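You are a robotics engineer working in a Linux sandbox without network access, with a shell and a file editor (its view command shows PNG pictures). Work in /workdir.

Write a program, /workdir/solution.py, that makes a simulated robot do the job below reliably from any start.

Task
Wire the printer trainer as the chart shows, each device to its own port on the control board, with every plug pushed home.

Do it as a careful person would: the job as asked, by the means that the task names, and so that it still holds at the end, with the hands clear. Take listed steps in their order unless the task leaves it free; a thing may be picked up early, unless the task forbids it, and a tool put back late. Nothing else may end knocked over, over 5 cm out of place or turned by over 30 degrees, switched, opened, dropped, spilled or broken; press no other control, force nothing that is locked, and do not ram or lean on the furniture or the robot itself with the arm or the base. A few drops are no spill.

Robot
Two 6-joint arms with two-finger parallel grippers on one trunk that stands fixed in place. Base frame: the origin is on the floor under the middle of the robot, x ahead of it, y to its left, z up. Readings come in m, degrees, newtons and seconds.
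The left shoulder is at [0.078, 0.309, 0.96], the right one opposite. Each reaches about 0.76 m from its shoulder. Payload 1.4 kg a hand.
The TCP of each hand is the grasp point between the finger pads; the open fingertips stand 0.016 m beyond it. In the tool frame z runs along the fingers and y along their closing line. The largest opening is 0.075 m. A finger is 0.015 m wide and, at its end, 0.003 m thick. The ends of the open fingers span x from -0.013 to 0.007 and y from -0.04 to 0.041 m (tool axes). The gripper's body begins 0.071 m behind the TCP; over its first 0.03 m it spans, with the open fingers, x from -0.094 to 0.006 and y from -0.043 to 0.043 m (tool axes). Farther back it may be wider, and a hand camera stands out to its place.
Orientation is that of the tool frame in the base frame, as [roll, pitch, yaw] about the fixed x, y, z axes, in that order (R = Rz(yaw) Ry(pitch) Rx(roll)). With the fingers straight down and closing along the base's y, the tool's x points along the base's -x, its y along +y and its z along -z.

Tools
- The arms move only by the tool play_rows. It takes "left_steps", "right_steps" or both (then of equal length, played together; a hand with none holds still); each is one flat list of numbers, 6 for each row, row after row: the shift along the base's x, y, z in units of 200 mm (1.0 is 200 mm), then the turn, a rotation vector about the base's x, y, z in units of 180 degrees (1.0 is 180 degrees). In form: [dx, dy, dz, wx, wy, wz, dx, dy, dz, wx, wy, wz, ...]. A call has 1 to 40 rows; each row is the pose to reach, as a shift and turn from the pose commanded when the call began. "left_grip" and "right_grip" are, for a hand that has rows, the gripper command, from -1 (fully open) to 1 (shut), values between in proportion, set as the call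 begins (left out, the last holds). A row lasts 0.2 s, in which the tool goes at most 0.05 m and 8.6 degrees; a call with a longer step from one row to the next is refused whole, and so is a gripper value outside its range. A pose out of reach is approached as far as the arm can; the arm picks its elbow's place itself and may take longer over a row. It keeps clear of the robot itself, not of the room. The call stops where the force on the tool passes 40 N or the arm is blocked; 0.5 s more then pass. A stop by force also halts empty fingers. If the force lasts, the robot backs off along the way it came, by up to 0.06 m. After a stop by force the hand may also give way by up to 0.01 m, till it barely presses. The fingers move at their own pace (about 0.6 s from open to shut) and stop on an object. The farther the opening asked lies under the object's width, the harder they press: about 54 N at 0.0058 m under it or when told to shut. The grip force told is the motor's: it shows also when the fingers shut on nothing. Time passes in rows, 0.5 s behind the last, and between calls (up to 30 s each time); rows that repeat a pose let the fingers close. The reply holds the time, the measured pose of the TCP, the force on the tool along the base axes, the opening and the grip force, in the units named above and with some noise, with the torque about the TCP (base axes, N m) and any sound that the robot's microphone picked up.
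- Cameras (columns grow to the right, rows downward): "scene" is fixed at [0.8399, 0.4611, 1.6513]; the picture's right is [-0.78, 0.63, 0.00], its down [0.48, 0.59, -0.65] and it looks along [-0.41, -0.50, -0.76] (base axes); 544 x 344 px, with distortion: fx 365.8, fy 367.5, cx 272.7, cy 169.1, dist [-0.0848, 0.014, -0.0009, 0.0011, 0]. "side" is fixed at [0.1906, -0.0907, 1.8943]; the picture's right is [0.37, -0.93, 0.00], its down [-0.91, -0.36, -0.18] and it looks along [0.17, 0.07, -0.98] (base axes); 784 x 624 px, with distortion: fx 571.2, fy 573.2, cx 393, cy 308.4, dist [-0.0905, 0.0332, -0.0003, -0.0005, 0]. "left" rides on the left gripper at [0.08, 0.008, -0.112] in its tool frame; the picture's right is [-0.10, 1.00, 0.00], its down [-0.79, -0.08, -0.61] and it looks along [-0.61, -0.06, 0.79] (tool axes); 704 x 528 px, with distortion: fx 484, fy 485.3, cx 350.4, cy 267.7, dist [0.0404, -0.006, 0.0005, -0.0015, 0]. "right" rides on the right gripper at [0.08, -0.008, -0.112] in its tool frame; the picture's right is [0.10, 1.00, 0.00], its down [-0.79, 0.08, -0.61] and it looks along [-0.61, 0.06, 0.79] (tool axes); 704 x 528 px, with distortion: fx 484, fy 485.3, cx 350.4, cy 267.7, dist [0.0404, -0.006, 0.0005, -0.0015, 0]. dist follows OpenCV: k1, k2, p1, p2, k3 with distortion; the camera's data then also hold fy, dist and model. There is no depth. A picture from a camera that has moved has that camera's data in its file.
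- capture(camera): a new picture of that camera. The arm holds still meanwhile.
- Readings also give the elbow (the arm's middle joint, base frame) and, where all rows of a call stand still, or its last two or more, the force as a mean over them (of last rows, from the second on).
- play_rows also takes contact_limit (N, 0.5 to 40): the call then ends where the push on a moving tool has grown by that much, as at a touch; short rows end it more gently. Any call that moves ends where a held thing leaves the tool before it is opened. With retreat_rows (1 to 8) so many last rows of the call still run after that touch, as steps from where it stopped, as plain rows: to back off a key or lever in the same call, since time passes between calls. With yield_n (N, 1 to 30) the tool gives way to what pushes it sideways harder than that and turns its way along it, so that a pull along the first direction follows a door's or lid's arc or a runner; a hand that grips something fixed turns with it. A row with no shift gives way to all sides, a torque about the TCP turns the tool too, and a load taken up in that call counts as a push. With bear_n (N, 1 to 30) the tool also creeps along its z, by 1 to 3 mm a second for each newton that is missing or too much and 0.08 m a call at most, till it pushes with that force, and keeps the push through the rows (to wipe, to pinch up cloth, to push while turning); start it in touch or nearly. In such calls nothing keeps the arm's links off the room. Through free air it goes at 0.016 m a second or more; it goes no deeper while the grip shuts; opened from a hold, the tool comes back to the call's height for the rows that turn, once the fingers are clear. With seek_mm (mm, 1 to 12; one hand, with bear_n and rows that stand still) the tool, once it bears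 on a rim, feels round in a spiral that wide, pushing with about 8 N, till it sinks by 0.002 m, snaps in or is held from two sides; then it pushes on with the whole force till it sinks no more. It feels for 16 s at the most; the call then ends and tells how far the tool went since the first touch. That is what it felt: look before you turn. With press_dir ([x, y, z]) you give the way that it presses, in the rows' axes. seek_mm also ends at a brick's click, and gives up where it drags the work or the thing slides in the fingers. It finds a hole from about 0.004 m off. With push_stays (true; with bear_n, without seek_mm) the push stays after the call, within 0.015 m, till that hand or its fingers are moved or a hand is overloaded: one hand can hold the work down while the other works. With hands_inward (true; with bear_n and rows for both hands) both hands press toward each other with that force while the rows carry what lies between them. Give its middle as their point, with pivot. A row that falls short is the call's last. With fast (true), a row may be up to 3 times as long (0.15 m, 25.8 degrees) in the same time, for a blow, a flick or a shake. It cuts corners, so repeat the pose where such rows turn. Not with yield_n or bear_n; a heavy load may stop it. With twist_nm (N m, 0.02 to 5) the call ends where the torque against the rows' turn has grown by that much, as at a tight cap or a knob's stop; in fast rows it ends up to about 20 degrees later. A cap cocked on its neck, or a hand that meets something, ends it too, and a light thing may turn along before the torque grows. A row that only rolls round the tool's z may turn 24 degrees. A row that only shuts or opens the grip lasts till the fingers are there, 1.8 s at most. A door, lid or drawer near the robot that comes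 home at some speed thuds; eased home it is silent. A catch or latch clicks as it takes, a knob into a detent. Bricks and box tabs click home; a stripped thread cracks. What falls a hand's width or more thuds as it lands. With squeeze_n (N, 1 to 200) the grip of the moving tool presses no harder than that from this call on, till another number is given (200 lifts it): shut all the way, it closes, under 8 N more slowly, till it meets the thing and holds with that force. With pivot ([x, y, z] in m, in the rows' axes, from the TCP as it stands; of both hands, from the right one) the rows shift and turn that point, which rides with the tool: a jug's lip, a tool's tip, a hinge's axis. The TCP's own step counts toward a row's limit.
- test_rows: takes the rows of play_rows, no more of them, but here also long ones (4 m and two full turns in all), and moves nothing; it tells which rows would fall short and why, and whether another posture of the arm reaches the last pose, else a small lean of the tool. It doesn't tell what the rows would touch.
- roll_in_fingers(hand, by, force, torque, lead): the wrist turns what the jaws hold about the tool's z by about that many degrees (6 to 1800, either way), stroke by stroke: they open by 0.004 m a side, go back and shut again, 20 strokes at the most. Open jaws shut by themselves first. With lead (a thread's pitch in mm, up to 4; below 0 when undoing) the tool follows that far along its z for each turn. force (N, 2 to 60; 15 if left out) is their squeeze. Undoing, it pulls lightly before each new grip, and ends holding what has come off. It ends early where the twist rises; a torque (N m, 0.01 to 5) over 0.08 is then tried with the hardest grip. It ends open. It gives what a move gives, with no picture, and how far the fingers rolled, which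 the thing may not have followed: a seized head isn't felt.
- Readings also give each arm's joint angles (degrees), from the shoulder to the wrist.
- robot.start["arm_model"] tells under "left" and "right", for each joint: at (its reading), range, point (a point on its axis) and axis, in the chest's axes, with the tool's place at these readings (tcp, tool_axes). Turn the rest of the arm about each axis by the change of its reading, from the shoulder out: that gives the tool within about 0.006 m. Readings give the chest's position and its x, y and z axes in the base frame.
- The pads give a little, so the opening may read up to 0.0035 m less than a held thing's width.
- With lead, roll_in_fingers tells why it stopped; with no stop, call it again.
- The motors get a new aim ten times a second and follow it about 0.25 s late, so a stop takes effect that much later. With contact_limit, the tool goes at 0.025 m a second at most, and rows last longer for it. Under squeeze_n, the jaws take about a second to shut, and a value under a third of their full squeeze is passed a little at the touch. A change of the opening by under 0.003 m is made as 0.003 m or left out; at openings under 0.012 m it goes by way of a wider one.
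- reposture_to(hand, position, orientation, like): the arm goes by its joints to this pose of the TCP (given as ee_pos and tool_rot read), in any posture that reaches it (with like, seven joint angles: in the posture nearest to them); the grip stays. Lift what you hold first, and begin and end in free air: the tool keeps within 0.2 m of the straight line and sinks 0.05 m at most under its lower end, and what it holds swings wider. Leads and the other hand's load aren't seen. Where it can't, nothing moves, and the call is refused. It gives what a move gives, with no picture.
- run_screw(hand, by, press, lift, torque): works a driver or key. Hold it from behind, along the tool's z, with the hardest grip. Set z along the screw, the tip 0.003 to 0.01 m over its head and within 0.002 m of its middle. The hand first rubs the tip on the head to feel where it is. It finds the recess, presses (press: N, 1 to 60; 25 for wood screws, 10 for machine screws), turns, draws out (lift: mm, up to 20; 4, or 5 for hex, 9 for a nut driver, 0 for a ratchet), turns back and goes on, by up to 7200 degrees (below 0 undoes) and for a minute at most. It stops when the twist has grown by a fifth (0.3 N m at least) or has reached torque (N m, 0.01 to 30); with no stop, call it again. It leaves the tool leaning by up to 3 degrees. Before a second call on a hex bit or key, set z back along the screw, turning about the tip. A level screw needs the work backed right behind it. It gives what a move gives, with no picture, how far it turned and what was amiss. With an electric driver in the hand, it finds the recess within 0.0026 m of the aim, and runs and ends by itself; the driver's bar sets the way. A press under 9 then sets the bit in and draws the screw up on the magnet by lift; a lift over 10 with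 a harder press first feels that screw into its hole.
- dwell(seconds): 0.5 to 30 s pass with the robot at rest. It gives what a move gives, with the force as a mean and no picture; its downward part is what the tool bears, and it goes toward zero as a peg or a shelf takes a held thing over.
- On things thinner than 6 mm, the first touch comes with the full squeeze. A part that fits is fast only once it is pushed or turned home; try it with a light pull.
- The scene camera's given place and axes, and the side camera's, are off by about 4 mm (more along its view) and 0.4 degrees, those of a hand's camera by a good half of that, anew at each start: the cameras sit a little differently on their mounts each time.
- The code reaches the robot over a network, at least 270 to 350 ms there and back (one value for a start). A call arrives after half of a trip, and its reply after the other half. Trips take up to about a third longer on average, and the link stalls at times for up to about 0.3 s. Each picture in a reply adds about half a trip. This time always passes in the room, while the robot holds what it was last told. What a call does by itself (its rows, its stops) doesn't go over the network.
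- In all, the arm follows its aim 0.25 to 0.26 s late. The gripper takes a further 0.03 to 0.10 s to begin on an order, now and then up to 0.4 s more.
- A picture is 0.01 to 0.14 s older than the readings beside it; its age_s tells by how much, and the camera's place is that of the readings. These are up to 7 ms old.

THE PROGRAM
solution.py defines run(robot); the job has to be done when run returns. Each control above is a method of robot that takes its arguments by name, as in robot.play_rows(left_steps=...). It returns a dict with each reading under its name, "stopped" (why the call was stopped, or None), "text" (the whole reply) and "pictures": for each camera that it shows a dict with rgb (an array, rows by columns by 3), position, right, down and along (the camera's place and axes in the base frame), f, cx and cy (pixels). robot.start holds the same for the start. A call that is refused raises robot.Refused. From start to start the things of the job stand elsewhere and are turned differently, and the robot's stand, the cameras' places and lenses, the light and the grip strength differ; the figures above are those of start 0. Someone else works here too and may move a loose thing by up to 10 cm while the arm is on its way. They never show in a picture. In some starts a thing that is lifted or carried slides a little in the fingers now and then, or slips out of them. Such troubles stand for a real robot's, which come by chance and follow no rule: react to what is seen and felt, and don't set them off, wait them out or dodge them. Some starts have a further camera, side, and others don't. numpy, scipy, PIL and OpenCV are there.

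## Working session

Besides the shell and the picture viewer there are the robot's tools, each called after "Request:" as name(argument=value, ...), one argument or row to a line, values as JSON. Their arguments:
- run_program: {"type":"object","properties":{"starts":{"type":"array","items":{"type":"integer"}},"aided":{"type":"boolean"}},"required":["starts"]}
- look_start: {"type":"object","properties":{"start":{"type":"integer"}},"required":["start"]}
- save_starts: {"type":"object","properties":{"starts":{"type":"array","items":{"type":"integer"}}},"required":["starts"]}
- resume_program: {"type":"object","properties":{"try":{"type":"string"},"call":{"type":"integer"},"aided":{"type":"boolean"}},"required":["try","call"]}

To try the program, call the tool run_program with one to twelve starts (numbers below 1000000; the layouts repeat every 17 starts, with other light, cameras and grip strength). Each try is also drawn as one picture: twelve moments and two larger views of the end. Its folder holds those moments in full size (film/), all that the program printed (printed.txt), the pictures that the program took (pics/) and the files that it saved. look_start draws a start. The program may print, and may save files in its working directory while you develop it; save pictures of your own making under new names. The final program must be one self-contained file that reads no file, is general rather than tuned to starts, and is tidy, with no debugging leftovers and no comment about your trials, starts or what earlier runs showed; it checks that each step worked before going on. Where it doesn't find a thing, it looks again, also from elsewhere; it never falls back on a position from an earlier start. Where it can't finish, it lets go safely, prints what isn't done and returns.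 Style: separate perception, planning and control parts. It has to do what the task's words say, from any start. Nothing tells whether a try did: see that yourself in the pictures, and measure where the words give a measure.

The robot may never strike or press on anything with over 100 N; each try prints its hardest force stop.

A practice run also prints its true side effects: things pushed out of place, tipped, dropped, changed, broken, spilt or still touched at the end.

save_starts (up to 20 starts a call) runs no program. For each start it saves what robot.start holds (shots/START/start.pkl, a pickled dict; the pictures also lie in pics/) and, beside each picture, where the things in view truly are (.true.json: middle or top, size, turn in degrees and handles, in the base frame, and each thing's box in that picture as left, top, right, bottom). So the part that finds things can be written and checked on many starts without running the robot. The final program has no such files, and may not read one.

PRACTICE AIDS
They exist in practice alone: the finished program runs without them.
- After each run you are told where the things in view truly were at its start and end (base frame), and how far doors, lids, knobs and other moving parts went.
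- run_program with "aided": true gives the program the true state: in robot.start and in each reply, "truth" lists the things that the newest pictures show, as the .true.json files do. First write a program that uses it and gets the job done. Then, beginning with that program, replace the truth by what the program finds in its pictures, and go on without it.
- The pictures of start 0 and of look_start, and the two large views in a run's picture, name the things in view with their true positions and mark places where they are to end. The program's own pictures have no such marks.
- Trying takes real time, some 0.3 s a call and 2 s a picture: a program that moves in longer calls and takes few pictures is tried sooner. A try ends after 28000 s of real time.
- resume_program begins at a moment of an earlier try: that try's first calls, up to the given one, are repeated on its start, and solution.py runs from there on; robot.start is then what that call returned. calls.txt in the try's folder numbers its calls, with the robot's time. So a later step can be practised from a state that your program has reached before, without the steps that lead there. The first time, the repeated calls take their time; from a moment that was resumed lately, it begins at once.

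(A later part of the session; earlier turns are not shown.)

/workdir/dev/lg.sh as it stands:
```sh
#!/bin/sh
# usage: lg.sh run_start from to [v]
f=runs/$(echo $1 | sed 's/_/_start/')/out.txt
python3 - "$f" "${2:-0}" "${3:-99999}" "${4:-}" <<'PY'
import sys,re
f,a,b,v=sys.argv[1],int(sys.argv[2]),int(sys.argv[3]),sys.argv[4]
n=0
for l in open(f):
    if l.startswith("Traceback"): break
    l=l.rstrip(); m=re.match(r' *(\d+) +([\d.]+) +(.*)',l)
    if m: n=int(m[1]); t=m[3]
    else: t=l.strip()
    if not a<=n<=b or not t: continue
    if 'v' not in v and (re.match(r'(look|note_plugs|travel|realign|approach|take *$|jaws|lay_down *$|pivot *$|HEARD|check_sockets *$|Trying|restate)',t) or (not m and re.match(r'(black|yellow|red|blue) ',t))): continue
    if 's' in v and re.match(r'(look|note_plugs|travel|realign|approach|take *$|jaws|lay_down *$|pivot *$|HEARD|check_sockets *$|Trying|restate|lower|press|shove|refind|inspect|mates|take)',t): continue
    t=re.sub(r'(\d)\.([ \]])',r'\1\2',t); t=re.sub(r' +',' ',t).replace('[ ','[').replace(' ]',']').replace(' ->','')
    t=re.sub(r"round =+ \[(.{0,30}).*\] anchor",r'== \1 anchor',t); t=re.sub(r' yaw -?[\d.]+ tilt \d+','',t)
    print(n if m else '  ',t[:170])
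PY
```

View /workdir/pics/m1.png

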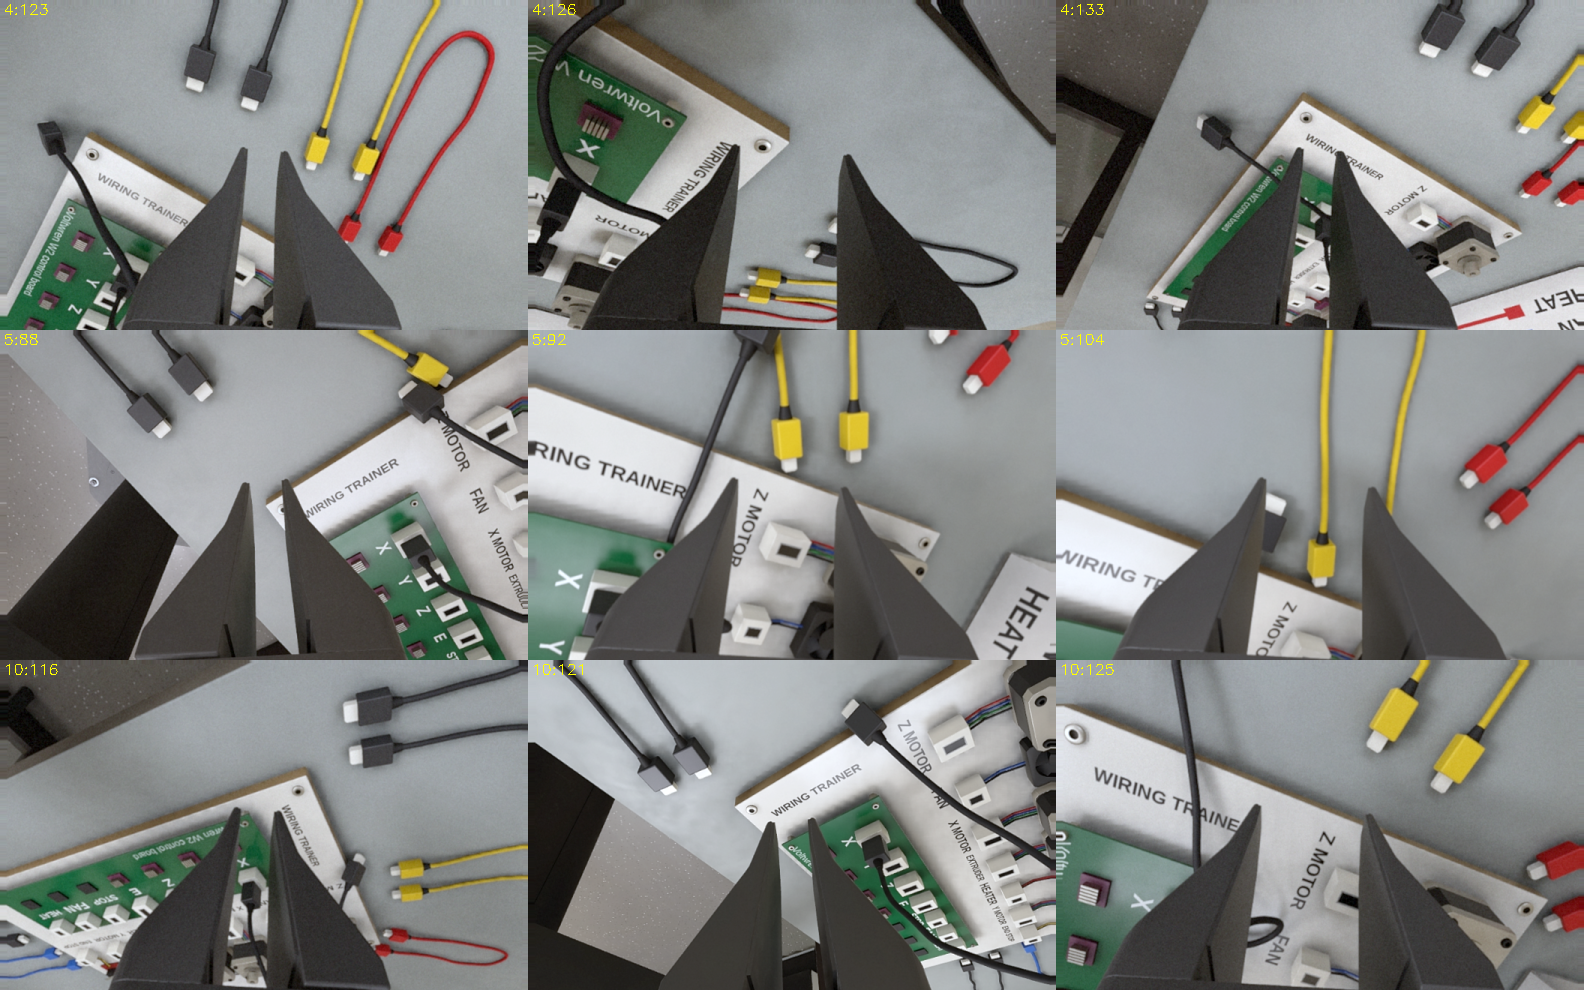

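```bash
cd /workdir; for a in "028_1 95 110" "028_11 203 223" "028_0 240 259" "028_9 222 243" "028_8 186 196" "028_7 95 105"; do echo "-- $a"; sh dev/lg.sh $a v | grep -E "choose|look.* (right|left) \[.* [0-9]{1,2}\] |refind|realign|lower|jaws|!!|approach"; done; cat src/d_cables.py
```

```text
-- 028_1 95 110
96 look left [1 203 144] [-119 -12 0] share 0.81 step 0.4
96 choose_grasp left [8 186 25] cost 4.7 [-60 5 30] hold [1.4 -0 13.6] 53.5 open 33
99 look left [-10 173 64] [-60 5 30] share 0.88 step 0.1
99 realign [-4.3 -3 0] q0.65
99 refind black [4 184 25] [96 22 -43] q0.65/ [err [-3 -1.5 3.1]]
102 look left [-4 176 43] [-61 5 30] share 0.93 step 0.4
102 refind black [4 184 25] [96 22 -43] q0.64/ [err [-3.3 -0.4 3.1]]
102 approach [-60 5 30] hold [1.4 -0 13.6] 53.5
107 lower off [0 0.1 1.9] F [-5.9 2.1 5.6]
109 jaws gap 14.3
110 !! take the fingers did not close on the plug
-- 028_11 203 223
207 choose_grasp right [-14 172 24] cost 5.1 [-74 15 15] hold [1.3 -0 13.4] 61.0 side open 33
211 look right [-20 158 67] [-75 14 15] share 0.75 step 0.6
211 realign [-5.2 -1.2 0] q0.65
211 refind black [-19 170 24] [106 14 49] q0.65/ [err [-0.8 -0.6 3.2]]
214 look right [-16 163 47] [-75 15 15] share 0.45 step 0.7
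214 realign [-1.6 -0.3 0] q0.45
214 refind black [-20 170 24] [106 14 49] q0.45/ [err [0.6 0.2 6.2]]
214 approach [-74 15 15] hold [1.3 -0 13.4] 61.0 side
220 lower off [0.6 3.8 5.2] F [-1.7 -2.2 7.5]
222 jaws gap 0.0
223 !! take the fingers did not close on the plug
-- 028_0 240 259
242 choose_grasp right [-75 267 6] cost 7.3 [81 -5 -15] hold [3.1 0 15.3] 94.6 open 33
247 look right [-84 269 55] [79 -5 -15] UNREG share 0.00 step 0.0
247 refind black [-75 268 6] [-99 0 1] q1.06/ [err [0.2 1.6 0.5]]
250 look right [-81 265 23] [81 -4 -15] UNREG share 0.00 step 0.0
250 refind black [-74 267 6] [-99 0 1] q0.93/ [err [0.9 1.3 0.5]]
250 approach [81 -5 -15] hold [3.1 0 15.3] 94.6
256 lower off [0.4 0.8 1.4] F [-6 -5.6 3.2]
258 jaws gap 17.9
259 !! take the fingers did not close on the plug
-- 028_9 222 243
225 choose_grasp right [-66 214 3] cost 11.2 [89 -25 0] hold [-1.7 0 17.4] -22.1 side open 41
228 look right [-66 208 54] [89 -25 -0] share 0.53 step 0.9
228 realign [-2.4 7 0] q0.27
228 refind black [-69 226 6] [105 2 -2] q0.55/1 [err [-1.2 7.1 -4.7]]
232 look right [-67 212 41] [92 -25 0] share 0.62 step 1.0
232 refind black [-69 225 6] [105 2 -2] q0.52/ [err [-1.1 7 -4.7]]
235 look right [-70 213 24] [93 -24 0] share 0.41 step 0.8
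235 realign [-1 -0 0] q0.46
235 refind black [-70 225 6] [105 2 -2] q0.46/ [err [-2.2 7 -4.7]]
235 approach [93 -25 0] hold [-4.2 0 14.9] -62.7
240 lower off [-2.7 -0.5 0.6] F [-0.7 -1.8 5.2]
242 jaws gap 20.0
243 !! take the fingers did not close on the plug
-- 028_8 186 196
189 choose_grasp right [-71 187 24] cost 5.6 [-45 15 0] hold [1.7 0 11.6] 54.4 side open 41
193 look right [-67 183 67] [-45 15 -0] share 1.00 step 0.3
193 refind black [-70 187 24] [135 21 88] q0.72/ [err [0.5 0.2 -0.4]]
196 look right [-66 184 42] [-45 15 -0] share 0.88 step 0.7
196 realign [-0.2 1.1 0] q0.04
196 refind black [-81 202 8] [139 11 -39] q0.77/1 [err [1.8 -0.7 -13.6]]
196 !! approach the plug has turned away
-- 028_7 95 105
96 look left [0 351 144] [-60 -12 0] share 0.90 step 0.7
98 look left [-52 148 140] [-120 8 0] share 0.93 step 0.5
98 choose_grasp right [-26 164 25] cost 5.8 [-44 5 15] hold [1.7 -0 12.1] 56.5 side open 26
102 look right [-34 150 67] [-44 5 15] share 0.96 step 0.5
102 refind black [-25 163 25] [112 22 54] q0.66/ [err [0.7 -0.6 -0.2]]
105 look right [-27 156 41] [-44 5 15] share 0.85 step 1.8
105 realign [-1.1 -2.7 0] q0.12
105 !! refind the plug is not where it was seen


# ---------------------------------------------------------------------------------------- cables

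class Trail:
    """The likely courses of a cable from a plug's tail, followed step by step through the pictures."""
    STEP = 8 * MM

    def __init__(self, frame, colour, sights, relief, length, width=300):
        generator = np.random.default_rng(0)
        self.points, self.ways = [plug_tail(frame)[None]], [-frame[None, :3, 2]]
        self.scores, self.parents = [np.zeros(1)], [np.zeros(1, int)]
        for _ in range(round(length / self.STEP)):
            parents = np.resize(np.arange(len(self.points[-1])), 14 * width)
            bends = generator.normal(0, 0.22, (len(parents), 3))
            before = self.ways[-1][parents]
            ways = unit(before + np.cross(bends, before))
            both = self.points[-1][parents, None] + ways[:, None] * [[self.STEP / 2], [self.STEP]]
            votes = np.array([sight.read(colour, sight.local(both))[..., 0].mean(1) for sight in sights])
            height = relief.clearance(both[:, 1])
            scores = (self.scores[-1][parents] + (0.25 * votes + 0.5 * np.minimum(votes, 0)).sum(0)
                      - 3 * (1 - (ways * before).sum(1)) - ramp(height, 0, -6 * MM) - 0.04 * ramp(height, 4 * MM, 10 * MM))
            order = np.argsort(-scores)
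            cells = np.c_[np.round(both[order, 1] / (3 * MM)), np.round(ways[order] * 2)] @ 512.0 ** np.arange(6)
            kept = order[np.sort(np.unique(cells, return_index=True)[1])[:width]]
            for history, new in zip((self.points, self.ways, self.scores, self.parents), (both[:, 1], ways, scores, parents)):
                history.append(new[kept])

    def course(self, step=-1, index=0):
        points = []
        for i in range(step % len(self.points), -1, -1):
            points.append(self.points[i][index])
            index = self.parents[i][index]
        return np.array(points[::-1])

    def joined(self, other):
        """The best course of a lead's length that runs from this plug to the other: its score and points."""
        best, course, count = -np.inf, None, round(CABLE_LENGTH / self.STEP)
        for i in range(2, len(self.points), 3):
            for j in range(max(count - i - 3, 0), min(count - i + 4, len(other.points))):
                apart = cdist(self.points[i], other.points[j], 'sqeuclidean') / (5 * MM) ** 2
                scores = (self.scores[i][:, None] + other.scores[j] - apart - 4 * (1 + self.ways[i] @ other.ways[j].T)
                          - 0.5 * (i + j - count) ** 2)
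                if scores.max() > best:
                    a, b = np.unravel_index(scores.argmax(), scores.shape)
                    best, course = scores.max(), np.r_[self.course(i, a), other.course(j, b)[-2::-1]]
        return best, course


def crowding(sights, points):
    """How surely a cable or plug is at each point (0 to 1): all the pictures that show the point must agree."""
    worst, count = np.ones(points.shape[:-1]), np.zeros(points.shape[:-1])
    for sight in sights:
        pixels = sight.view.project(points)
        shown = sample(sight.view.clear, pixels) > 0.5
        worst = np.minimum(worst, np.where(shown, sample(sight.clutter(), pixels), 1))
        count += shown
    return worst * np.minimum(count, 2) ** 2 / 4


def abreast(plug, other):
    """Whether two plugs lie side by side on the table, as the ends of an untouched lead do."""
    apart = other.middle() - plug.middle()
    return (20 * MM < norm(apart) < 60 * MM and abs(apart @ plug.frame[:3, 2]) < 20 * MM
            and plug.frame[:3, 2] @ other.frame[:3, 2] > 0.85 and max(plug.middle()[2], other.middle()[2]) < 14 * MM)


def mate_odds(socket, plugs, before, sights, relief):
    """Log odds of each loose plug being the other end of the lead in the socket.

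    It should lie near, have moved since before, and have a cable that runs to the socket and to no other plug.
    """
    root = Trail(seated(socket), socket.colour, sights, relief, 0.25)
    trails = [Trail(plug.frame, plug.colour, sights, relief, 0.25) for plug in plugs]
    odds = []
    for plug, trail in zip(plugs, trails):
        link = root.joined(trail)[0]
        rival = max([trail.joined(other)[0] for other in trails if other is not trail], default=0)
        paired = max(ramp(rival, 0, 12), any(abreast(plug, other) for other in plugs))
        moved = min([norm(plug.solid().mean(0) - other.solid().mean(0)) for other in before], default=1)
        span = norm(plug.middle() - socket.mouth)
        plug.why = (max(link, -99), paired, moved * 1e3, span * 1e3)
        odds.append(8 * ramp(link, -8, 8) - 5 * paired + 6 * ramp(moved, 4 * MM, 20 * MM) - 2 * ramp(span, 0.16, 0.26) - 3)
    return np.array(odds)
```

```bash
cd /workdir; grep -h -B2 -A2 ">>" runs/02[3-8]_start*/out.txt | grep -v "^--" | grep -E ">>" | sed -E 's/[0-9]+(\.[0-9]+)?/N/g' | sort | uniq -c | sort -rn | cut -c1-230; grep -n -B3 "would meet" runs/02[3-8]_start*/out.txt | grep -v KEYS | cut -c1-200 | head -50; sh dev/lg.sh 028_10 0 64 v | cut -c1-150 | head -50
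```

```text
      9    >> stopped in row N (right hand): the arm was blocked; the commanded pose is now the measured one []
      5  N  N  >> sweep N tip [ N -N -N] true centre [ N  N.  N] tilt N yaw N F [-N -N  N]
      5    >> stopped in row N (left hand): the force on the tool passed its limit at N N (the readings are from after the stop); the commanded pose is now the measured one []
      4  N  N  >> [[N, -N, -N], [N, -N, -N], [N, -N, -N], [N, -N, -N]]
      4    >> stopped in row N (right hand): the force on the tool passed its limit at N N (the readings are from after the stop); the commanded pose is now the measured one []
      4    >> stopped in row N (left hand): the arm was blocked; the commanded pose is now the measured one []
      3  N  N  >> sweep N tip [-N -N -N] true centre [-N.  -N.  N] tilt N yaw N F [-N -N  N]
      3  N  N  >> sweep N tip [-N  N -N] true centre [-N.  -N.  N] tilt N yaw N F [-N  N  N]
      3  N  N  >> sweep N tip [-N  N -N] true centre [-N  N.  N] tilt N yaw N F [-N  N  N]
      3  N  N  >> sweep N tip [-N  N -N] true centre [ N.   N.  N] tilt N yaw N F [-N  N  N]
      3  N  N  >> [[-N, N, -N], [-N, N, -N], [-N, N, -N], [-N, N, -N]]
      3  N  N  >> [[-N, -N, -N], [-N, -N, -N], [-N, -N, -N], [-N, -N, -N]]
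      3    >> None ['row N (row N: joint N at its end (N is at the shoulder); short by N m and N degrees)']
      3    >> None ["row N (row N: the arm would meet the robot's body; short by N m and N degrees)"]
      2  N  N  >> sweep N tip [N N N. ] true centre [ N  N.  N] tilt N yaw N F [-N  N  N]
      2  N  N  >> sweep N tip [-N.  -N -N] true centre [ N.  -N.  N] tilt N yaw N F [-N -N  N]
      2  N  N  >> sweep N tip [-N -N -N] true centre [-N.  -N.  N] tilt N yaw N F [ N -N  N]
      2  N  N  >> sweep N tip [-N -N -N] true centre [-N -N.  N] tilt N yaw N F [-N -N  N]
      2  N  N  >> slid tip [-N -N -N] true centre [-N.   N.  N] tilt N yaw -N F [ N -N  N]
      2  N  N  >> end tip [ N  N -N] true centre [ N -N.  N] tilt N yaw N F [ N -N N]
      2  N  N  >> [[-N, N, -N], [-N, N, -N], [-N, N, -N], [-N, -N, -N]]
      2   N  N  >> slid tip [-N  N -N] true centre [-N  N.  N] tilt N yaw -N F [N  N  N]
      2   N  N  >> press N tip [-N  N -N] true centre [-N -N.  N] tilt N yaw N F [N N N]
      2   N  N  >> press N tip [-N  N -N] true centre [ N.  -N.  N] tilt N yaw N F [ N -N  N]
      2   N  N  >> end tip [ N -N -N] true centre [ N -N.  N] tilt N yaw N F [-N  N N]
      2   N  N  >> [[-N, N, -N], [-N, -N, -N], [-N, N, -N], [-N, N, -N]]
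      2   N  N  >> [[-N, N, -N], [-N, -N, -N], [-N, -N, -N], [-N, -N, -N]]
      2   N  N  >> [[-N, -N, -N], [-N, -N, -N], [-N, -N, -N], [N, -N, -N]]
      2    >> stopped in row N (right hand): the held thing left the tool; the commanded pose is now the measured one []
      1  N  N  >> up tip [-N.  -N -N] true centre [-N.   N.  N] tilt N yaw N F [-N  N  N]
      1  N  N  >> up tip [-N.   N -N] true centre [-N.   N.  N] tilt N yaw N F [-N  N  N]
      1  N  N  >> up tip [-N -N -N] true centre [-N.  -N.  N] tilt N yaw N F [-N -N  N]
      1  N  N  >> up tip [-N -N -N] true centre [-N.   N.  N] tilt N yaw N F [-N  N  N]
      1  N  N  >> up tip [-N -N -N] true centre [ N.  -N.  N] tilt N yaw N F [-N  N.   N]
      1  N  N  >> up tip [-N -N -N] true centre [ N.   N.  N] tilt N yaw N F [-N  N  N]
      1  N  N  >> up tip [-N  N.  -N] true centre [-N  N.  N] tilt N yaw N F [-N  N  N]
      1  N  N  >> up tip [-N  N -N] true centre [-N  N.  N] tilt N yaw N F [-N -N  N]
      1  N  N  >> up tip [-N  N -N] true centre [-N  N.  N] tilt N yaw N F [-N  N  N]
      1  N  N  >> up tip [-N  N -N] true centre [-N  N.  N] tilt N yaw N F [-N  N  N. ]
      1  N  N  >> up tip [-N  N -N] true centre [-N  N.    N] tilt N yaw -N F [-N -N  N]
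      1  N  N  >> up tip [-N  N -N] true centre [-N  N.    N] tilt N yaw -N F [-N  N  N]
      1  N  N  >> up tip [-N  N -N. ] true centre [ N  N.  N] tilt N yaw N F [-N -N  N]
      1  N  N  >> up tip [-N  N  N] true centre [-N  N.  N] tilt N yaw -N F [-N -N  N]
      1  N  N  >> up tip [ N -N -N] true centre [ N.   N.  N] tilt N yaw N F [-N  N  N]
      1  N  N  >> up tip [ N  N -N] true centre [ N.   N.  N] tilt N yaw N F [-N  N  N]
      1  N  N  >> sweep N tip [N N N] true centre [ N  N.  N] tilt N yaw N F [-N -N.   N]
      1  N  N  >> sweep N tip [N N N] true centre [ N  N.  N] tilt N yaw N F [-N -N  N]
      1  N  N  >> sweep N tip [N N N] true centre [ N  N.  N] tilt N yaw N F [-N -N  N. ]
      1  N  N  >> sweep N tip [N N N. ] true centre [ N  N.  N] tilt N yaw N F [-N  N.   N]
      1  N  N  >> sweep N tip [-N.  -N -N] true centre [-N -N.  N] tilt N yaw N F [-N -N  N]
      1  N  N  >> sweep N tip [-N.  -N -N] true centre [ N.  -N.  N] tilt N yaw N F [-N.  -N  N]
      1  N  N  >> sweep N tip [-N.  -N -N] true centre [ N.  -N.  N] tilt N yaw N F [-N -N.   N]
      1  N  N  >> sweep N tip [-N.  -N -N] true centre [ N.  -N.  N] tilt N yaw N F [-N  N  N]
      1  N  N  >> sweep N tip [-N.   N -N] true centre [-N  N.  N] tilt N yaw N F [-N  N  N]
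      1  N  N  >> sweep N tip [-N.   N -N. ] true centre [-N  N.  N] tilt N yaw N F [N N N]
      1  N  N  >> sweep N tip [-N -N.  -N] true centre [-N.  -N.  N] tilt N yaw N F [-N  N  N]
      1  N  N  >> sweep N tip [-N -N -N] true centre [-N.  -N.  N] tilt N yaw N F [N N N]
      1  N  N  >> sweep N tip [-N -N -N] true centre [-N -N.  N] tilt N yaw N F [-N  N  N]
      1  N  N  >> sweep N tip [-N -N -N] true centre [-N -N.  N] tilt N yaw N F [ N.  -N  N]
      1  N  N  >> sweep N tip [-N -N -N] true centre [ N.  -N.  N] tilt N yaw N F [-N -N  N]
      1  N  N  >> sweep N tip [-N  N.  -N] true centre [-N.  -N.  N] tilt N yaw N F [N N N]
      1  N  N  >> sweep N tip [-N  N.  -N] true centre [-N.  -N.  N] tilt N yaw N F [-N  N.   N]
      1  N  N  >> sweep N tip [-N  N.  -N] true centre [-N  N.  N] tilt N yaw N F [-N -N  N]
      1  N  N  >> sweep N tip [-N  N -N] true centre [-N.  -N.  N] tilt N yaw N F [ N -N  N]
      1  N  N  >> sweep N tip [-N  N -N] true centre [-N  N.  N] tilt N yaw N F [-N -N  N]
      1  N  N  >> sweep N tip [-N  N -N] true centre [ N.   N.  N] tilt N yaw N F [-N.   N.   N]
      1  N  N  >> sweep N tip [ N -N -N] true centre [ N  N.  N] tilt N yaw N F [-N -N  N. ]
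      1  N  N  >> sweep N low tip [-N  N -N] true centre [-N  N.  N] tilt N yaw N F [-N -N  N]
      1  N  N  >> sweep -N low tip [-N -N -N] true centre [-N.  -N.  N] tilt N yaw N F [-N  N  N]
      1  N  N  >> sweep -N low tip [-N -N -N] true centre [ N.  -N.  N] tilt N yaw N F [-N -N  N]
      1  N  N  >> sweep -N low tip [-N -N  N. ] true centre [-N -N.  N] tilt N yaw N F [-N  N  N. ]
      1  N  N  >> sweep -N low tip [ N -N  N] true centre [ N  N.  N] tilt N yaw N F [-N  N.   N]
      1  N  N  >> slid tip [N N N] true centre [ N.   N.  N] tilt N yaw -N F [ N -N  N]
      1  N  N  >> slid tip [N N N] true centre [ N N.  N] tilt N yaw -N F [ N -N  N]
      1  N  N  >> slid tip [-N.   N  N] true centre [-N.   N.  N] tilt N yaw -N F [ N -N  N]
      1  N  N  >> slid tip [-N -N.  -N] true centre [-N  N.  N] tilt N yaw -N F [N  N  N. ]
      1  N  N  >> slid tip [-N -N -N. ] true centre [-N  N.  N] tilt N yaw -N F [ N -N  N. ]
      1  N  N  >> slid tip [-N -N  N] true centre [-N.   N.  N] tilt N yaw -N F [ N.  -N -N]
      1  N  N  >> slid tip [-N -N  N] true centre [-N.   N.  N] tilt N yaw -N F [ N -N  N]
      1  N  N  >> slid tip [-N  N -N] true centre [-N  N.  N] tilt N yaw -N F [ N.  -N  N]
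      1  N  N  >> slid tip [-N  N -N. ] true centre [-N  N.  N] tilt N yaw -N F [ N -N  N]
      1  N  N  >> slid tip [-N  N  N] true centre [-N  N.  N] tilt N yaw -N F [N.   N  N]
      1  N  N  >> slid tip [-N  N  -N] true centre [-N  N.   N] tilt N yaw -N F [ N  N -N]
      1  N  N  >> slid tip [ N -N.  -N] true centre [-N.   N.  N] tilt N yaw -N F [ N -N  N]
      1  N  N  >> slid tip [ N  N -N] true centre [-N.   N.  N] tilt N yaw -N F [ N -N  N]
      1  N  N  >> end tip [-N -N.  -N] true centre [-N.  -N.  N] tilt N yaw N F [-N.   N N]
      1  N  N  >> end tip [-N -N.  -N] true centre [ N.  -N.  N] tilt N yaw N F [-N  N N]
      1  N  N  >> end tip [-N -N -N] true centre [-N.  -N.  N] tilt N yaw N F [-N  N N]
      1  N  N  >> end tip [-N -N -N] true centre [ N.  -N.  N] tilt N yaw N F [ N -N N. ]
      1  N  N  >> end tip [-N -N -N] true centre [ N.  -N.  N] tilt N yaw N F [ N  N N]
      1  N  N  >> end tip [-N -N -N] true centre [ N.   N.  N] tilt N yaw N F [-N  N N. ]
      1  N  N  >> end tip [-N  N -N] true centre [-N.  -N.  N] tilt N yaw N F [-N  N N]
      1  N  N  >> end tip [-N  N -N] true centre [-N.   N.  N] tilt N yaw N F [-N -N N]
      1  N  N  >> end tip [-N  N -N] true centre [-N -N.  N] tilt N yaw N F [ N.   N N]
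      1  N  N  >> end tip [-N  N -N] true centre [-N  N.  N] tilt N yaw N F [-N  N.  N]
      1  N  N  >> end tip [-N  N -N] true centre [-N  N.  N] tilt N yaw N F [-N  N N]
      1  N  N  >> end tip [-N  N -N] true centre [-N  N.  N] tilt N yaw N F [ N.   N N]
      1  N  N  >> end tip [-N  N -N] true centre [-N  N.    N] tilt N yaw -N F [-N -N N]
      1  N  N  >> end tip [-N  N -N] true centre [-N  N.    N] tilt N yaw -N F [-N  N N. ]
      1  N  N  >> end tip [-N  N -N] true centre [ N.  -N.  N] tilt N yaw N F [N.  N N]
      1  N  N  >> end tip [-N  N -N] true centre [ N.   N.  N] tilt N yaw N F [ N  N N]
      1  N  N  >> end tip [-N  N -N] true centre [ N -N.  N] tilt N yaw N F [-N  N N. ]
      1  N  N  >> end tip [-N  N -N] true centre [ N -N.  N] tilt N yaw N F [-N  N  N]
      1  N  N  >> end tip [-N  N -N] true centre [ N  N.  N] tilt N yaw N F [-N -N N. ]
      1  N  N  >> end tip [-N  N -N] true centre [ N  N.  N] tilt N yaw N F [-N  N N]
      1  N  N  >> end tip [-N  N -N] true centre [ N  N.  N] tilt N yaw N F [ N  N N]
      1  N  N  >> end tip [-N  N -N. ] true centre [ N  N.  N] tilt N yaw N F [-N.  -N  N]
      1  N  N  >> end tip [-N  N  N] true centre [-N  N.  N] tilt N yaw -N F [-N -N N]
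      1  N  N  >> end tip [ N.  -N -N] true centre [ N.  -N.  N] tilt N yaw N F [-N  N N. ]
      1  N  N  >> end tip [ N -N -N] true centre [-N.   N.  N] tilt N yaw N F [-N  N N]
      1  N  N  >> end tip [ N -N -N] true centre [ N.  -N.  N] tilt N yaw N F [-N  N N]
      1  N  N  >> end tip [ N -N -N] true centre [ N.   N.  N] tilt N yaw N F [ N  N N]
      1  N  N  >> end tip [ N -N -N] true centre [ N -N.  N] tilt N yaw N F [-N  N N]
      1  N  N  >> end tip [ N -N -N] true centre [ N -N.  N] tilt N yaw N F [-N  N N. ]
      1  N  N  >> end tip [ N -N -N] true centre [ N -N.  N] tilt N yaw N F [ N -N N]
      1  N  N  >> end tip [ N -N -N. ] true centre [-N.   N.  N] tilt N yaw N F [ N  N.  N]
      1  N  N  >> end tip [ N  N -N] true centre [ N.   N.  N] tilt N yaw N F [ N -N N]
      1  N  N  >> end tip [ N  N -N] true centre [ N -N.  N] tilt N yaw N F [-N -N N]
      1  N  N  >> end tip [ N  N -N] true centre [ N -N.  N] tilt N yaw N F [-N  N N]
      1  N  N  >> [[N, N, -N], [N, N, -N], [N, N, -N], [N, N, -N]]
      1  N  N  >> [[N, N, -N], [N, N, -N], [N, -N, -N], [N, N, -N]]
      1  N  N  >> [[N, N, -N], [N, N, -N], [N, -N, -N], [N, -N, -N]]
      1  N  N  >> [[N, N, -N], [N, -N, -N], [N, N, -N], [N, -N, -N]]
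      1  N  N  >> [[-N, N, -N], [-N, N, -N], [N, N, -N], [-N, N, -N]]
      1  N  N  >> [[-N, N, -N], [-N, -N, -N], [-N, -N, -N], [-N, N, -N]]
      1  N  N  >> [[-N, -N, -N], [-N, N, -N], [-N, -N, -N], [-N, -N, -N]]
      1  N  N  >> [[-N, -N, -N], [-N, -N, -N], [-N, -N, -N], [-N, N, -N]]
      1  N  N  >> [N. N. N.] low tip [N N N] true centre [ N N.  N] tilt N yaw -N F [-N -N  N]
      1  N  N  >> [N. N. N.] low tip [-N  N.  -N] true centre [ N.  -N.  N] tilt N yaw N F [-N  N  N]
      1  N  N  >> [N. N. N.] low tip [ N -N.   N] true centre [ N  N.  N] tilt N yaw -N F [-N -N  N. ]
      1  N  N  >> [N. N. N.] low tip [ N -N -N] true centre [-N.   N.  N] tilt N yaw -N F [-N -N  N]
      1  N  N  >> [N. N. N.] low tip [ N -N -N] true centre [ N.  -N.  N] tilt N yaw N F [-N -N  N]
      1  N  N  >> [N. N. N.] low tip [ N -N -N] true centre [ N -N.  N] tilt N yaw N F [-N.   N  N]
      1  N  N  >> [N. N. N.] low tip [ N -N -N] true centre [ N  N.  N] tilt N yaw -N F [-N -N  N]
      1  N  N  >> [N. N. N.] low tip [ N -N  N] true centre [ N.   N.  N] tilt N yaw -N F [-N  N  N]
      1  N  N  >> [N. N. N.] low tip [ N -N  N] true centre [ N.   N.  N] tilt N yaw -N F [ N -N  N]
      1  N  N  >> [N. N. N.] low tip [ N  N -N] true centre [ N -N.  N] tilt N yaw N F [N N.  N]
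      1  N  N  >> [N. N. N.] low tip [ N  N -N] true centre [ N -N.  N] tilt N yaw N F [ N -N  N]
      1  N  N  >> [N.  N N. ] low tip [N N N] true centre [ N  N.  N] tilt N yaw N F [-N -N  N]
      1  N  N  >> [N.  N N. ] low tip [-N  N -N] true centre [ N  N.  N] tilt N yaw N F [-N -N  N]
      1  N  N  >> [N.  N N. ] low tip [-N  N  N] true centre [-N.   N.  N] tilt N yaw N F [ N -N  N]
      1  N  N  >> [N.  N N. ] low tip [-N  N  N] true centre [ N.   N.  N] tilt N yaw N F [-N  N  N]
      1  N  N  >> [-N. -N.  N.] low tip [ N.  -N  N] true centre [-N.   N.  N] tilt N yaw -N F [N.  N N]
      1  N  N  >> [-N. -N.  N.] low tip [ N -N  N] true centre [-N.   N.  N] tilt N yaw -N F [-N -N  N. ]
      1  N  N  >> [-N. -N.  N.] low tip [ N -N  N] true centre [-N  N.  N] tilt N yaw -N F [-N.  -N  N]
      1  N  N  >> [-N. -N.  N.] low tip [ N -N  N. ] true centre [-N  N.  N] tilt N yaw -N F [-N -N.   N]
      1  N  N  >> [-N.  N.  N.] low tip [N N.  N] true centre [ N -N.  N] tilt N yaw N F [-N  N  N]
      1  N  N  >> [-N.  N.  N.] low tip [-N.   N  N] true centre [-N  N.  N] tilt N yaw -N F [-N -N  N]
      1  N  N  >> [-N.  N.  N.] low tip [-N -N.  -N] true centre [-N.  -N.  N] tilt N yaw N F [N N N. ]
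      1  N  N  >> [-N.  N.  N.] low tip [-N  N -N] true centre [-N  N.  N] tilt N yaw N F [-N -N  N]
      1  N  N  >> [-N.  N.  N.] low tip [-N  N -N. ] true centre [-N -N.  N] tilt N yaw N F [ N -N  N]
      1  N  N  >> [-N.  N.  N.] low tip [-N  N  N] true centre [-N.  -N.  N] tilt N yaw N F [-N -N  N]
      1  N  N  >> [-N.  N.  N.] low tip [ N.  -N -N] true centre [-N  N.  N] tilt N yaw -N F [-N -N  N]
      1  N  N  >> [-N.  N.  N.] low tip [ N -N  N] true centre [-N.   N.  N] tilt N yaw -N F [-N.   N  N]
      1  N  N  >> [-N.  N.  N.] low tip [ N -N  N] true centre [-N.   N.  N] tilt N yaw -N F [-N  N  N]
      1  N  N  >> [ N.  -N  N. ] low tip [-N -N -N] true centre [-N.  -N.  N] tilt N yaw N F [-N  N.   N]
      1  N  N  >> [ N.  -N  N. ] low tip [-N -N  N] true centre [-N -N.  N] tilt N yaw N F [-N -N  N]
      1  N  N  >> [ N.  -N  N. ] low tip [ N -N.   N] true centre [ N.  -N.  N] tilt N yaw N F [-N  N  N]
      1  N  N  >> [ N.  -N  N. ] low tip [ N -N -N] true centre [ N -N.  N] tilt N yaw N F [-N  N  N]
      1  N  N  >> [ N.  -N  N. ] low tip [ N -N  N] true centre [ N -N.  N] tilt N yaw N F [-N  N  N]
      1   N  N  >> up tip [-N.   N -N] true centre [-N.   N.  N] tilt N yaw N F [-N -N  N]
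      1   N  N  >> up tip [-N -N.  -N] true centre [-N.   N.  N] tilt N yaw N F [-N -N  N]
< truncated lines 163-209 >
...yaw N F [ N -N  N]
      1   N  N  >> press N tip [-N  N -N] true centre [-N -N.  N] tilt N yaw N F [ N  N N]
      1   N  N  >> press N tip [-N  N -N. ] true centre [-N -N.  N] tilt N yaw N F [N N.  N]
      1   N  N  >> press N tip [ N -N  N] true centre [ N  N.  N] tilt N yaw N F [N N N. ]
      1   N  N  >> press N tip [ N -N  N] true centre [ N  N.  N] tilt N yaw N F [-N -N  N]
      1   N  N  >> press N tip [ N -N  N] true centre [ N  N.  N] tilt N yaw N F [-N  N.   N]
      1   N  N  >> press N tip [ N -N  N] true centre [ N  N.  N] tilt N yaw N F [-N  N  N]
      1   N  N  >> press N low tip [-N -N -N] true centre [-N.  -N.  N] tilt N yaw N F [-N  N  N]
      1   N  N  >> press N low tip [-N -N -N] true centre [ N.  -N.  N] tilt N yaw N F [-N -N  N]
      1   N  N  >> press N low tip [-N  N -N] true centre [-N -N.  N] tilt N yaw N F [-N.  -N  N]
      1   N  N  >> press N low tip [ N -N  N] true centre [ N  N.  N] tilt N yaw N F [-N  N.   N]
      1   N  N  >> end tip [-N.   N -N] true centre [-N.  -N.  N] tilt N yaw N F [-N  N N]
      1   N  N  >> end tip [-N.   N -N] true centre [ N -N.  N] tilt N yaw N F [ N -N N]
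      1   N  N  >> end tip [-N -N.  -N] true centre [ N.  -N.  N] tilt N yaw N F [ N -N N]
      1   N  N  >> end tip [-N -N -N] true centre [ N.  -N.  N] tilt N yaw N F [-N -N N]
      1   N  N  >> end tip [-N -N -N] true centre [ N.  -N.  N] tilt N yaw N F [ N -N N]
      1   N  N  >> end tip [-N -N -N] true centre [ N.   N.  N] tilt N yaw N F [-N  N N]
      1   N  N  >> end tip [-N  N.  -N] true centre [ N.   N.  N] tilt N yaw N F [-N  N N]
      1   N  N  >> end tip [-N  N.  -N] true centre [ N  N.  N] tilt N yaw N F [-N -N N]
      1   N  N  >> end tip [-N  N -N] true centre [-N.  -N.  N] tilt N yaw N F [-N -N N]
      1   N  N  >> end tip [-N  N -N] true centre [-N.  -N.  N] tilt N yaw N F [-N -N N. ]
      1   N  N  >> end tip [-N  N -N] true centre [-N  N.  N] tilt N yaw N F [-N -N N]
      1   N  N  >> end tip [-N  N -N] true centre [-N  N.  N] tilt N yaw -N F [ N -N N]
      1   N  N  >> end tip [-N  N -N] true centre [-N   N.    N] tilt N yaw N F [-N  N N]
      1   N  N  >> end tip [-N  N -N] true centre [ N.   N.  N] tilt N yaw N F [-N  N.   N]
      1   N  N  >> end tip [-N  N -N] true centre [ N.   N.  N] tilt N yaw N F [-N  N N]
      1   N  N  >> end tip [-N  N -N] true centre [ N  N.  N] tilt N yaw N F [-N -N.  N]
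      1   N  N  >> end tip [-N  N -N] true centre [ N  N.  N] tilt N yaw N F [-N -N  N]
      1   N  N  >> end tip [-N  N -N] true centre [ N  N.  N] tilt N yaw N F [-N  N N]
      1   N  N  >> end tip [-N  N -N. ] true centre [ N  N.  N] tilt N yaw N F [-N -N N]
      1   N  N  >> end tip [-N  N -N. ] true centre [ N  N.  N] tilt N yaw N F [-N -N  N]
      1   N  N  >> end tip [ N.   N -N] true centre [ N -N.  N] tilt N yaw N F [ N -N N]
      1   N  N  >> end tip [ N -N.  -N] true centre [ N.   N.  N] tilt N yaw N F [ N -N.  N]
      1   N  N  >> end tip [ N -N.  -N] true centre [ N -N.  N] tilt N yaw N F [ N -N N]
      1   N  N  >> end tip [ N  N -N] true centre [ N.   N.  N] tilt N yaw N F [ N -N N]
      1   N  N  >> end tip [ N  N -N] true centre [ N -N.  N] tilt N yaw N F [-N  N N]
      1   N  N  >> [[N, N, -N], [N, N, -N], [N, N, -N], [N, -N, -N]]
      1   N  N  >> [[N, N, -N], [N, -N, -N], [-N, -N, -N], [N, -N, -N]]
      1   N  N  >> [[N, -N, -N], [N, -N, -N], [N, -N, -N], [N, -N, -N]]
      1   N  N  >> [[N, -N, -N], [N, -N, -N], [-N, -N, -N], [N, -N, -N]]
      1   N  N  >> [[-N, N, -N], [-N, N, -N], [-N, N, -N], [-N, N, -N]]
      1   N  N  >> [[-N, N, -N], [-N, N, -N], [-N, N, -N], [-N, -N, -N]]
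      1   N  N  >> [[-N, -N, -N], [-N, N, -N], [-N, N, -N], [-N, N, -N]]
      1   N  N  >> [[-N, -N, -N], [-N, N, -N], [-N, -N, -N], [-N, -N, -N]]
      1   N  N  >> [[-N, -N, -N], [-N, -N, -N], [-N, -N, -N], [-N, -N, -N]]
      1   N  N  >> [N. N. N.] low tip [N N N] true centre [-N  N.  N] tilt N yaw -N F [-N -N  N]
      1   N  N  >> [N. N. N.] low tip [N N N] true centre [ N -N.  N] tilt N yaw N F [-N  N  N. ]
      1   N  N  >> [N. N. N.] low tip [N N N] true centre [ N  N.  N] tilt N yaw -N F [-N -N  N]
      1   N  N  >> [N. N. N.] low tip [-N -N.  -N] true centre [-N.  -N.  N] tilt N yaw N F [-N  N  N]
      1   N  N  >> [N. N. N.] low tip [-N  N -N] true centre [-N.  -N.  N] tilt N yaw N F [-N -N  N]
      1   N  N  >> [N. N. N.] low tip [-N  N -N] true centre [ N  N.  N] tilt N yaw N F [-N -N  N]
      1   N  N  >> [N. N. N.] low tip [ N.  -N -N] true centre [ N.   N.  N] tilt N yaw -N F [ N -N  N]
      1   N  N  >> [N. N. N.] low tip [ N.  -N  N] true centre [ N  N.  N] tilt N yaw -N F [-N  N  N]
      1   N  N  >> [N. N. N.] low tip [ N -N.   N. ] true centre [ N.   N.  N] tilt N yaw -N F [-N  N  N. ]
      1   N  N  >> [N. N. N.] low tip [ N -N -N] true centre [-N.   N.  N] tilt N yaw -N F [-N  N  N]
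      1   N  N  >> [N. N. N.] low tip [ N -N -N] true centre [ N.   N.  N] tilt N yaw -N F [-N -N  N]
      1   N  N  >> [N. N. N.] low tip [ N -N -N] true centre [ N -N.  N] tilt N yaw N F [-N  N  N]
      1   N  N  >> [N. N. N.] low tip [ N -N -N] true centre [ N  N.  N] tilt N yaw -N F [-N.  -N  N]
      1   N  N  >> [N. N. N.] low tip [ N -N  N] true centre [ N.   N.  N] tilt N yaw -N F [-N -N  N]
      1   N  N  >> [N. N. N.] low tip [ N -N  N] true centre [ N  N.  N] tilt N yaw -N F [-N  N.   N]
      1   N  N  >> [N.  N N. ] low tip [N N N] true centre [ N  N.  N] tilt N yaw N F [-N.   N  N]
      1   N  N  >> [N.  N N. ] low tip [-N.   N.  -N] true centre [ N -N.  N] tilt N yaw N F [-N  N  N. ]
      1   N  N  >> [N.  N N. ] low tip [-N  N -N] true centre [-N.  -N.  N] tilt N yaw N F [-N -N  N]
      1   N  N  >> [N.  N N. ] low tip [-N  N  N] true centre [ N  N.  N] tilt N yaw N F [-N -N  N]
      1   N  N  >> [N.  N N. ] low tip [ N -N  N] true centre [ N.  -N.  N] tilt N yaw N F [-N -N  N. ]
      1   N  N  >> [N.  N N. ] low tip [ N  N -N] true centre [ N  N.  N] tilt N yaw N F [-N  N  N]
      1   N  N  >> [ N. -N.  N.] low tip [-N -N  N] true centre [-N.   N.  N] tilt N yaw -N F [-N  N  N]
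      1   N  N  >> [ N. -N.  N.] low tip [ N -N.   N] true centre [ N  N.  N] tilt N yaw -N F [-N -N  N]
      1   N  N  >> [ N. -N.  N.] low tip [ N -N -N] true centre [ N -N.  N] tilt N yaw -N F [-N -N  N. ]
      1   N  N  >> [ N. -N.  N.] low tip [ N -N  N] true centre [ N.  -N.  N] tilt N yaw -N F [-N -N  N]
      1   N  N  >> [ N.  -N  N. ] low tip [-N  N -N] true centre [-N.  -N.  N] tilt N yaw N F [-N  N  N. ]
      1   N  N  >> [ N.  -N  N. ] low tip [-N  N -N] true centre [ N  N.  N] tilt N yaw N F [-N -N  N]
      1   N  N  >> [ N.  -N  N. ] low tip [ N -N -N] true centre [ N -N.  N] tilt N yaw N F [-N  N.   N]
      1   N  N  >> [ N.  -N  N. ] low tip [ N -N  N] true centre [ N.  -N.  N] tilt N yaw N F [-N -N  N]
      1   N  N  >> [ N.  -N  N. ] low tip [ N -N  N] true centre [ N -N.  N] tilt N yaw N F [-N  N  N]
      1   N   N  >> taken pinch [-N -N   N] [-N.   N.   -N.] gap N grip None F [ N -N -N] true [ N  N N] tilt N th [  N. -N.   N.]
      1   N   N  >> taken pinch [ -N.  -N   N] [-N.   N.   -N.] gap N grip None F [ N -N -N] true [ N  N.  N] tilt N th [  N. -N.   N.]
      1   N   N  >> taken pinch [ -N -N   N] [-N.  N.  -N.] gap N grip None F [-N.   N -N] true [ N -N N] tilt N th [  N. -N.   N.]
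      1   N   N  >> taken pinch [ -N -N   N] [-N.  N.  -N.] gap N grip None F [-N -N -N] true [ N -N N] tilt N th [  N. -N.   N.]
      1   N   N  >> taken pinch [ -N -N   N] [-N.  N.  -N.] gap N grip None F [-N  N -N] true [ N  N N] tilt N th [  N. -N.   N.]
      1   N   N  >> taken pinch [ -N -N   N] [-N.  N.  -N.] gap N grip None F [ N  N -N] true [ N -N N] tilt N th [  N. -N.   N.]
      1   N   N  >> taken pinch [ -N -N   N] [-N.  N.   N.] gap N grip None F [-N  N -N] true [ N -N N] tilt N th [  N. -N.   N.]
      1   N   N  >> taken pinch [ -N -N   N] [-N.  N.   N.] gap N grip None F [ N  N.  -N] true [ N -N N] tilt N th [  N. -N.   N.]
      1   N   N  >> taken pinch [ -N -N   N] [-N.   N.   -N.] gap N grip None F [-N -N -N] true [ N  N N] tilt N th [  N. -N.   N.]
      1   N   N  >> taken pinch [  N -N   N] [-N.  N.  -N.] gap N grip None F [ N -N -N] true [ N  N.  N] tilt N th [  N. -N.   N.]
      1   N   N  >> taken pinch [  N -N   N] [-N.  N.  -N.] gap N grip None F [ N  N -N] true [ N  N N] tilt N th [  N. -N.   N.]
      1   N   N  >> taken pinch [  N -N   N. ] [-N.  N.  -N.] gap N grip None F [ N -N -N] true [ N  N N] tilt N th [  N. -N.   N.]
      1   N   N  >> taken pinch [  -N -N   N. ] [-N.   N.    N.] gap N grip None F [-N  N -N] true [ N  N N. ] tilt N th [  N. -N.   N.]
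      1   N   N  >> pivoted pinch [ -N -N   N] [-N.  -N.  -N.] gap N grip None F [ N  N -N] true [-N   N  N] tilt N th [ N. -N. N.]
      1   N   N  >> pivoted pinch [ -N -N   N] [-N.  -N.   N.] gap N grip None F [-N  N -N] true [-N -N N] tilt N th [   N.    N. -N.]
      1   N   N  >> pivoted pinch [ -N -N   N] [-N.   N.  -N.] gap N grip None F [ N  N -N] true [-N  N N] tilt N th [ N. -N. N.]
      1   N   N  >> pivoted pinch [ -N -N   N] [-N.   N.   N.] gap N grip None F [-N  N -N] true [-N.  -N N] tilt N th [ N. -N. N.]
      1   N   N  >> pivoted pinch [ -N -N   N] [-N.   N.   N.] gap N grip None F [-N  N -N] true [-N -N N] tilt N th [ N. -N. N.]
      1   N   N  >> pivoted pinch [ -N -N   N] [-N.   N.   N.] gap N grip None F [-N  N -N] true [-N  N N] tilt N th [ N. -N. N.]
      1   N   N  >> pivoted pinch [ -N -N   N] [-N.   N.   N.] gap N grip None F [-N  N -N] true [-N  N N. ] tilt N th [ N. -N. N.]
      1   N   N  >> pivoted pinch [ -N -N   N] [-N.   N.   N.] gap N grip None F [ N  N -N] true [-N -N N] tilt N th [ N. -N. N.]
      1   N   N  >> pivoted pinch [ -N -N   N. ] [-N.   N.   N.] gap N grip None F [ N.   N.  -N] true [-N  N N] tilt N th [ N. -N. N.]
      1   N   N  >> pivoted pinch [  N.  -N   N] [-N.   N.  -N.] gap N grip None F [-N  N -N] true [-N  N N] tilt N th [ N. -N. N.]
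      1   N   N  >> pivoted pinch [  N -N   N] [-N.  -N.  -N.] gap N grip None F [-N  N -N] true [-N  -N  N] tilt N th [ N. -N. N.]
      1   N   N  >> pivoted pinch [  N -N   N] [-N.  -N.  -N.] gap N grip None F [ N  N -N] true [-N   N.   N] tilt N th [ N. -N. N.]
      1   N   N  >> pivoted pinch [  N -N   N] [-N.   N.  -N.] gap N grip None F [ N.  -N -N] true [-N  N N] tilt N th [ N. -N. N.]
      1    >> stopped in row N (right hand): the arm was blocked (hand on something outside); the commanded pose is now the measured one []
runs/028_start4/out.txt-150- 135  353.2    choose_grasp -> right [-172.  135.   12.] cost 4.1 [ 14. -15.   0.] hold [ 2.3  0.  10.3] 72.7 open 41 
runs/028_start4/out.txt-151- 138  363.3      look -> right [-172.  136.   57.] [ 14. -15.  -0.]  share 0.72 step 0.7
runs/028_start4/out.txt-152- 138  363.3      refind -> black [-173.  136.   12.] [-166.   32.   -2.] q1.01/ [err [0.3 0.5 0.6] yaw 104.0 tilt 58] 
runs/028_start4/out.txt:153:   >> None ["row 5 (row 5: the arm would meet the robot's body; short by 0.003 m and 0.0 degrees)"]
--
runs/028_start8/out.txt-148-                      black [-143.  311.    8.] [-88.  -1.  -3.] q3.91/5 [err [0.1 1.6 1.8] yaw -180.0 tilt 90] 
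runs/028_start8/out.txt-149-                      black [-103.  311.    7.] [-90.  -1.  -3.] q4.07/5 [err [-0.3  1.7  1.4] yaw -180.0 tilt 90] 
runs/028_start8/out.txt-150- 148  407.3    mates -> ([[-99.0, 1.0, 1.813, 247.9], [-99.0, 1.0, 0.514, 237.068]], [])
runs/028_start8/out.txt:151:   >> None ["row 12 (row 12: the arm would meet the robot's body; short by 0.017 m and 4.0 degrees)"]
runs/028_start8/out.txt:153:   >> None ["row 1 (row 1: the arm would meet the robot's body; short by 0.01 m and 3.0 degrees)"]
1 restate [-0.47 1.07 0.58 -0.63 0.67 -0.67]
2 restate (array([-0.47, 1.07, 0.57, -0.61, 0.68, -0.66]), False)
   KEYS {'taken': ''}
4 look right [-47 -5 135] [1 -10 -1] share 0.91 step 11.7
6 look right [1 96 139] [-61 8 -0] share 0.97 step 5.8
8 look right [46 -150 138] [60 -12 1] share 0.95 step 3.5
10 look right [53 -0 140] [120 8 0] share 0.85 step 1.3
   KEYS {"left joints allow a turn about the tool's z of": '[140.0, -100.0]'}
13 restate [-0.49 1.63 0.96 -1.26 0.51 0.8]
14 restate (array([-0.47, 1.29, 1 , -1.23, 0.54, 0.81]), False)
16 look left [-82 110 119] [-31 -31 3] share 0.84 step 21.8
18 look left [-50 256 136] [-120 -11 -1] share 0.97 step 2.8
   >> stopped in row 24 (left hand): the force on the tool passed its limit at 40 N (the readings are from after the stop); the commanded pose is now 
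   KEYS {'stops so far': '1, the hardest at 40 N', 'stopped in row 24 (left hand)': 'the force on the tool passed its limit at 40 N (the readings are 
20 restate [-0.46 -2.88 4.68 -3.14 2.28 -4.21]
21 restate (array([-0.44, -1.94, 0.13, -0.85, 1.59, -1.19]), False)
22 look left [-151 104 187] [60 27 1] share 0.99 step 3.5
24 look left [-50 200 140] [60 28 0] share 0.99 step 3.1
26 look left [-48 99 196] [-30 -36 -0] UNREG share 0.10 step 0.5
26 locate_chart (array([167.2, -52.2, 0]), 3)
26 check_sockets
29 look right [-1 -103 134] [0 -11 -1] share 0.90 step 1.2
31 look right [-4 -154 131] [-120 -12 -1] UNREG share 0.14 step 0.6
31 check_sockets port X:-0.16 X MOTOR:-0.29 port Y:-0.24 Y MOTOR:-0.28 port Z:-0.3 Z MOTOR:-0.23 port E:-0.29 EXTRUDER:-0.27 port STOP:-0.33 END STOP:
33 look right [-102 196 136] [-30 -11 -1] share 0.94 step 1.2
34 travel lag [0.89 -0.13 -0.44 -0.08 1.64 2.02] F [3.9 3.4 1.3]
35 look right [-149 299 150] [-60 -12 1] share 0.92 step 0.9
36 travel lag [0.82 -1.1 1.13 -1.3 -0.43 2.22] F [4.9 0.7 1.9]
37 look right [53 191 139] [-91 28 -0] share 0.99 step 0.3
38 travel lag [0.49 -2.66 4.5 -3.04 0.84 0.41] F [5.2 -2.1 2.1]
39 look right [0 -206 141] [-90 8 -0] share 0.94 step 2.3
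   >> None ['row 12 (row 12: joint 4 at its end (1 is at the shoulder); short by 0.005 m and 3.0 degrees)']
   KEYS {'right hand out of reach, approached as far as the arm can': 'row 12 (row 12: joint 4 at its end (1 is at the shoulder); short by 0.005 m and
41 restate [0 0 0 0 0 0]
42 restate (array([-0.04, 0.03, 0.01, 0 , 0.01, -0.03]), False)
42 !! travel the right arm is held back
   Trying again, as the right arm is held back.
44 look right [96 1 140] [-1 -35 0] UNREG share 0.00 step 0.0
44 locate_chart (array([181.6, -60.6, 0]), 3)
44 check_sockets
46 look right [-49 -3 140] [-0 -12 -0] share 0.89 step 0.4
48 look right [3 100 148] [-60 7 1] share 0.99 step 0.5
49 travel lag [-0.31 -1.66 -0.12 -0.46 1.06 -0.44] F [12.3 2.5 1]
50 look right [46 5 134] [-60 -11 -0] share 0.98 step 0.2
52 look right [-1 50 142] [-90 -12 -0] share 0.98 step 0.7
52 check_sockets port X:-0.17 X MOTOR:-0.24 port Y:-0.24 Y MOTOR:-0.4 port Z:-0.39 Z MOTOR:-0.3 port E:-0.29 EXTRUDER:-0.26 port STOP:-0.32 END STOP:-
54 look right [2 200 143] [-90 28 1] share 0.98 step 1.6
56 look right [-200 198 137] [-30 -12 -0] share 0.89 step 1.0
58 look right [-50 153 143] [60 -12 0] share 0.85 step 0.9
60 look right [1 -251 142] [59 8 -0] share 1.00 step 0.7
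```

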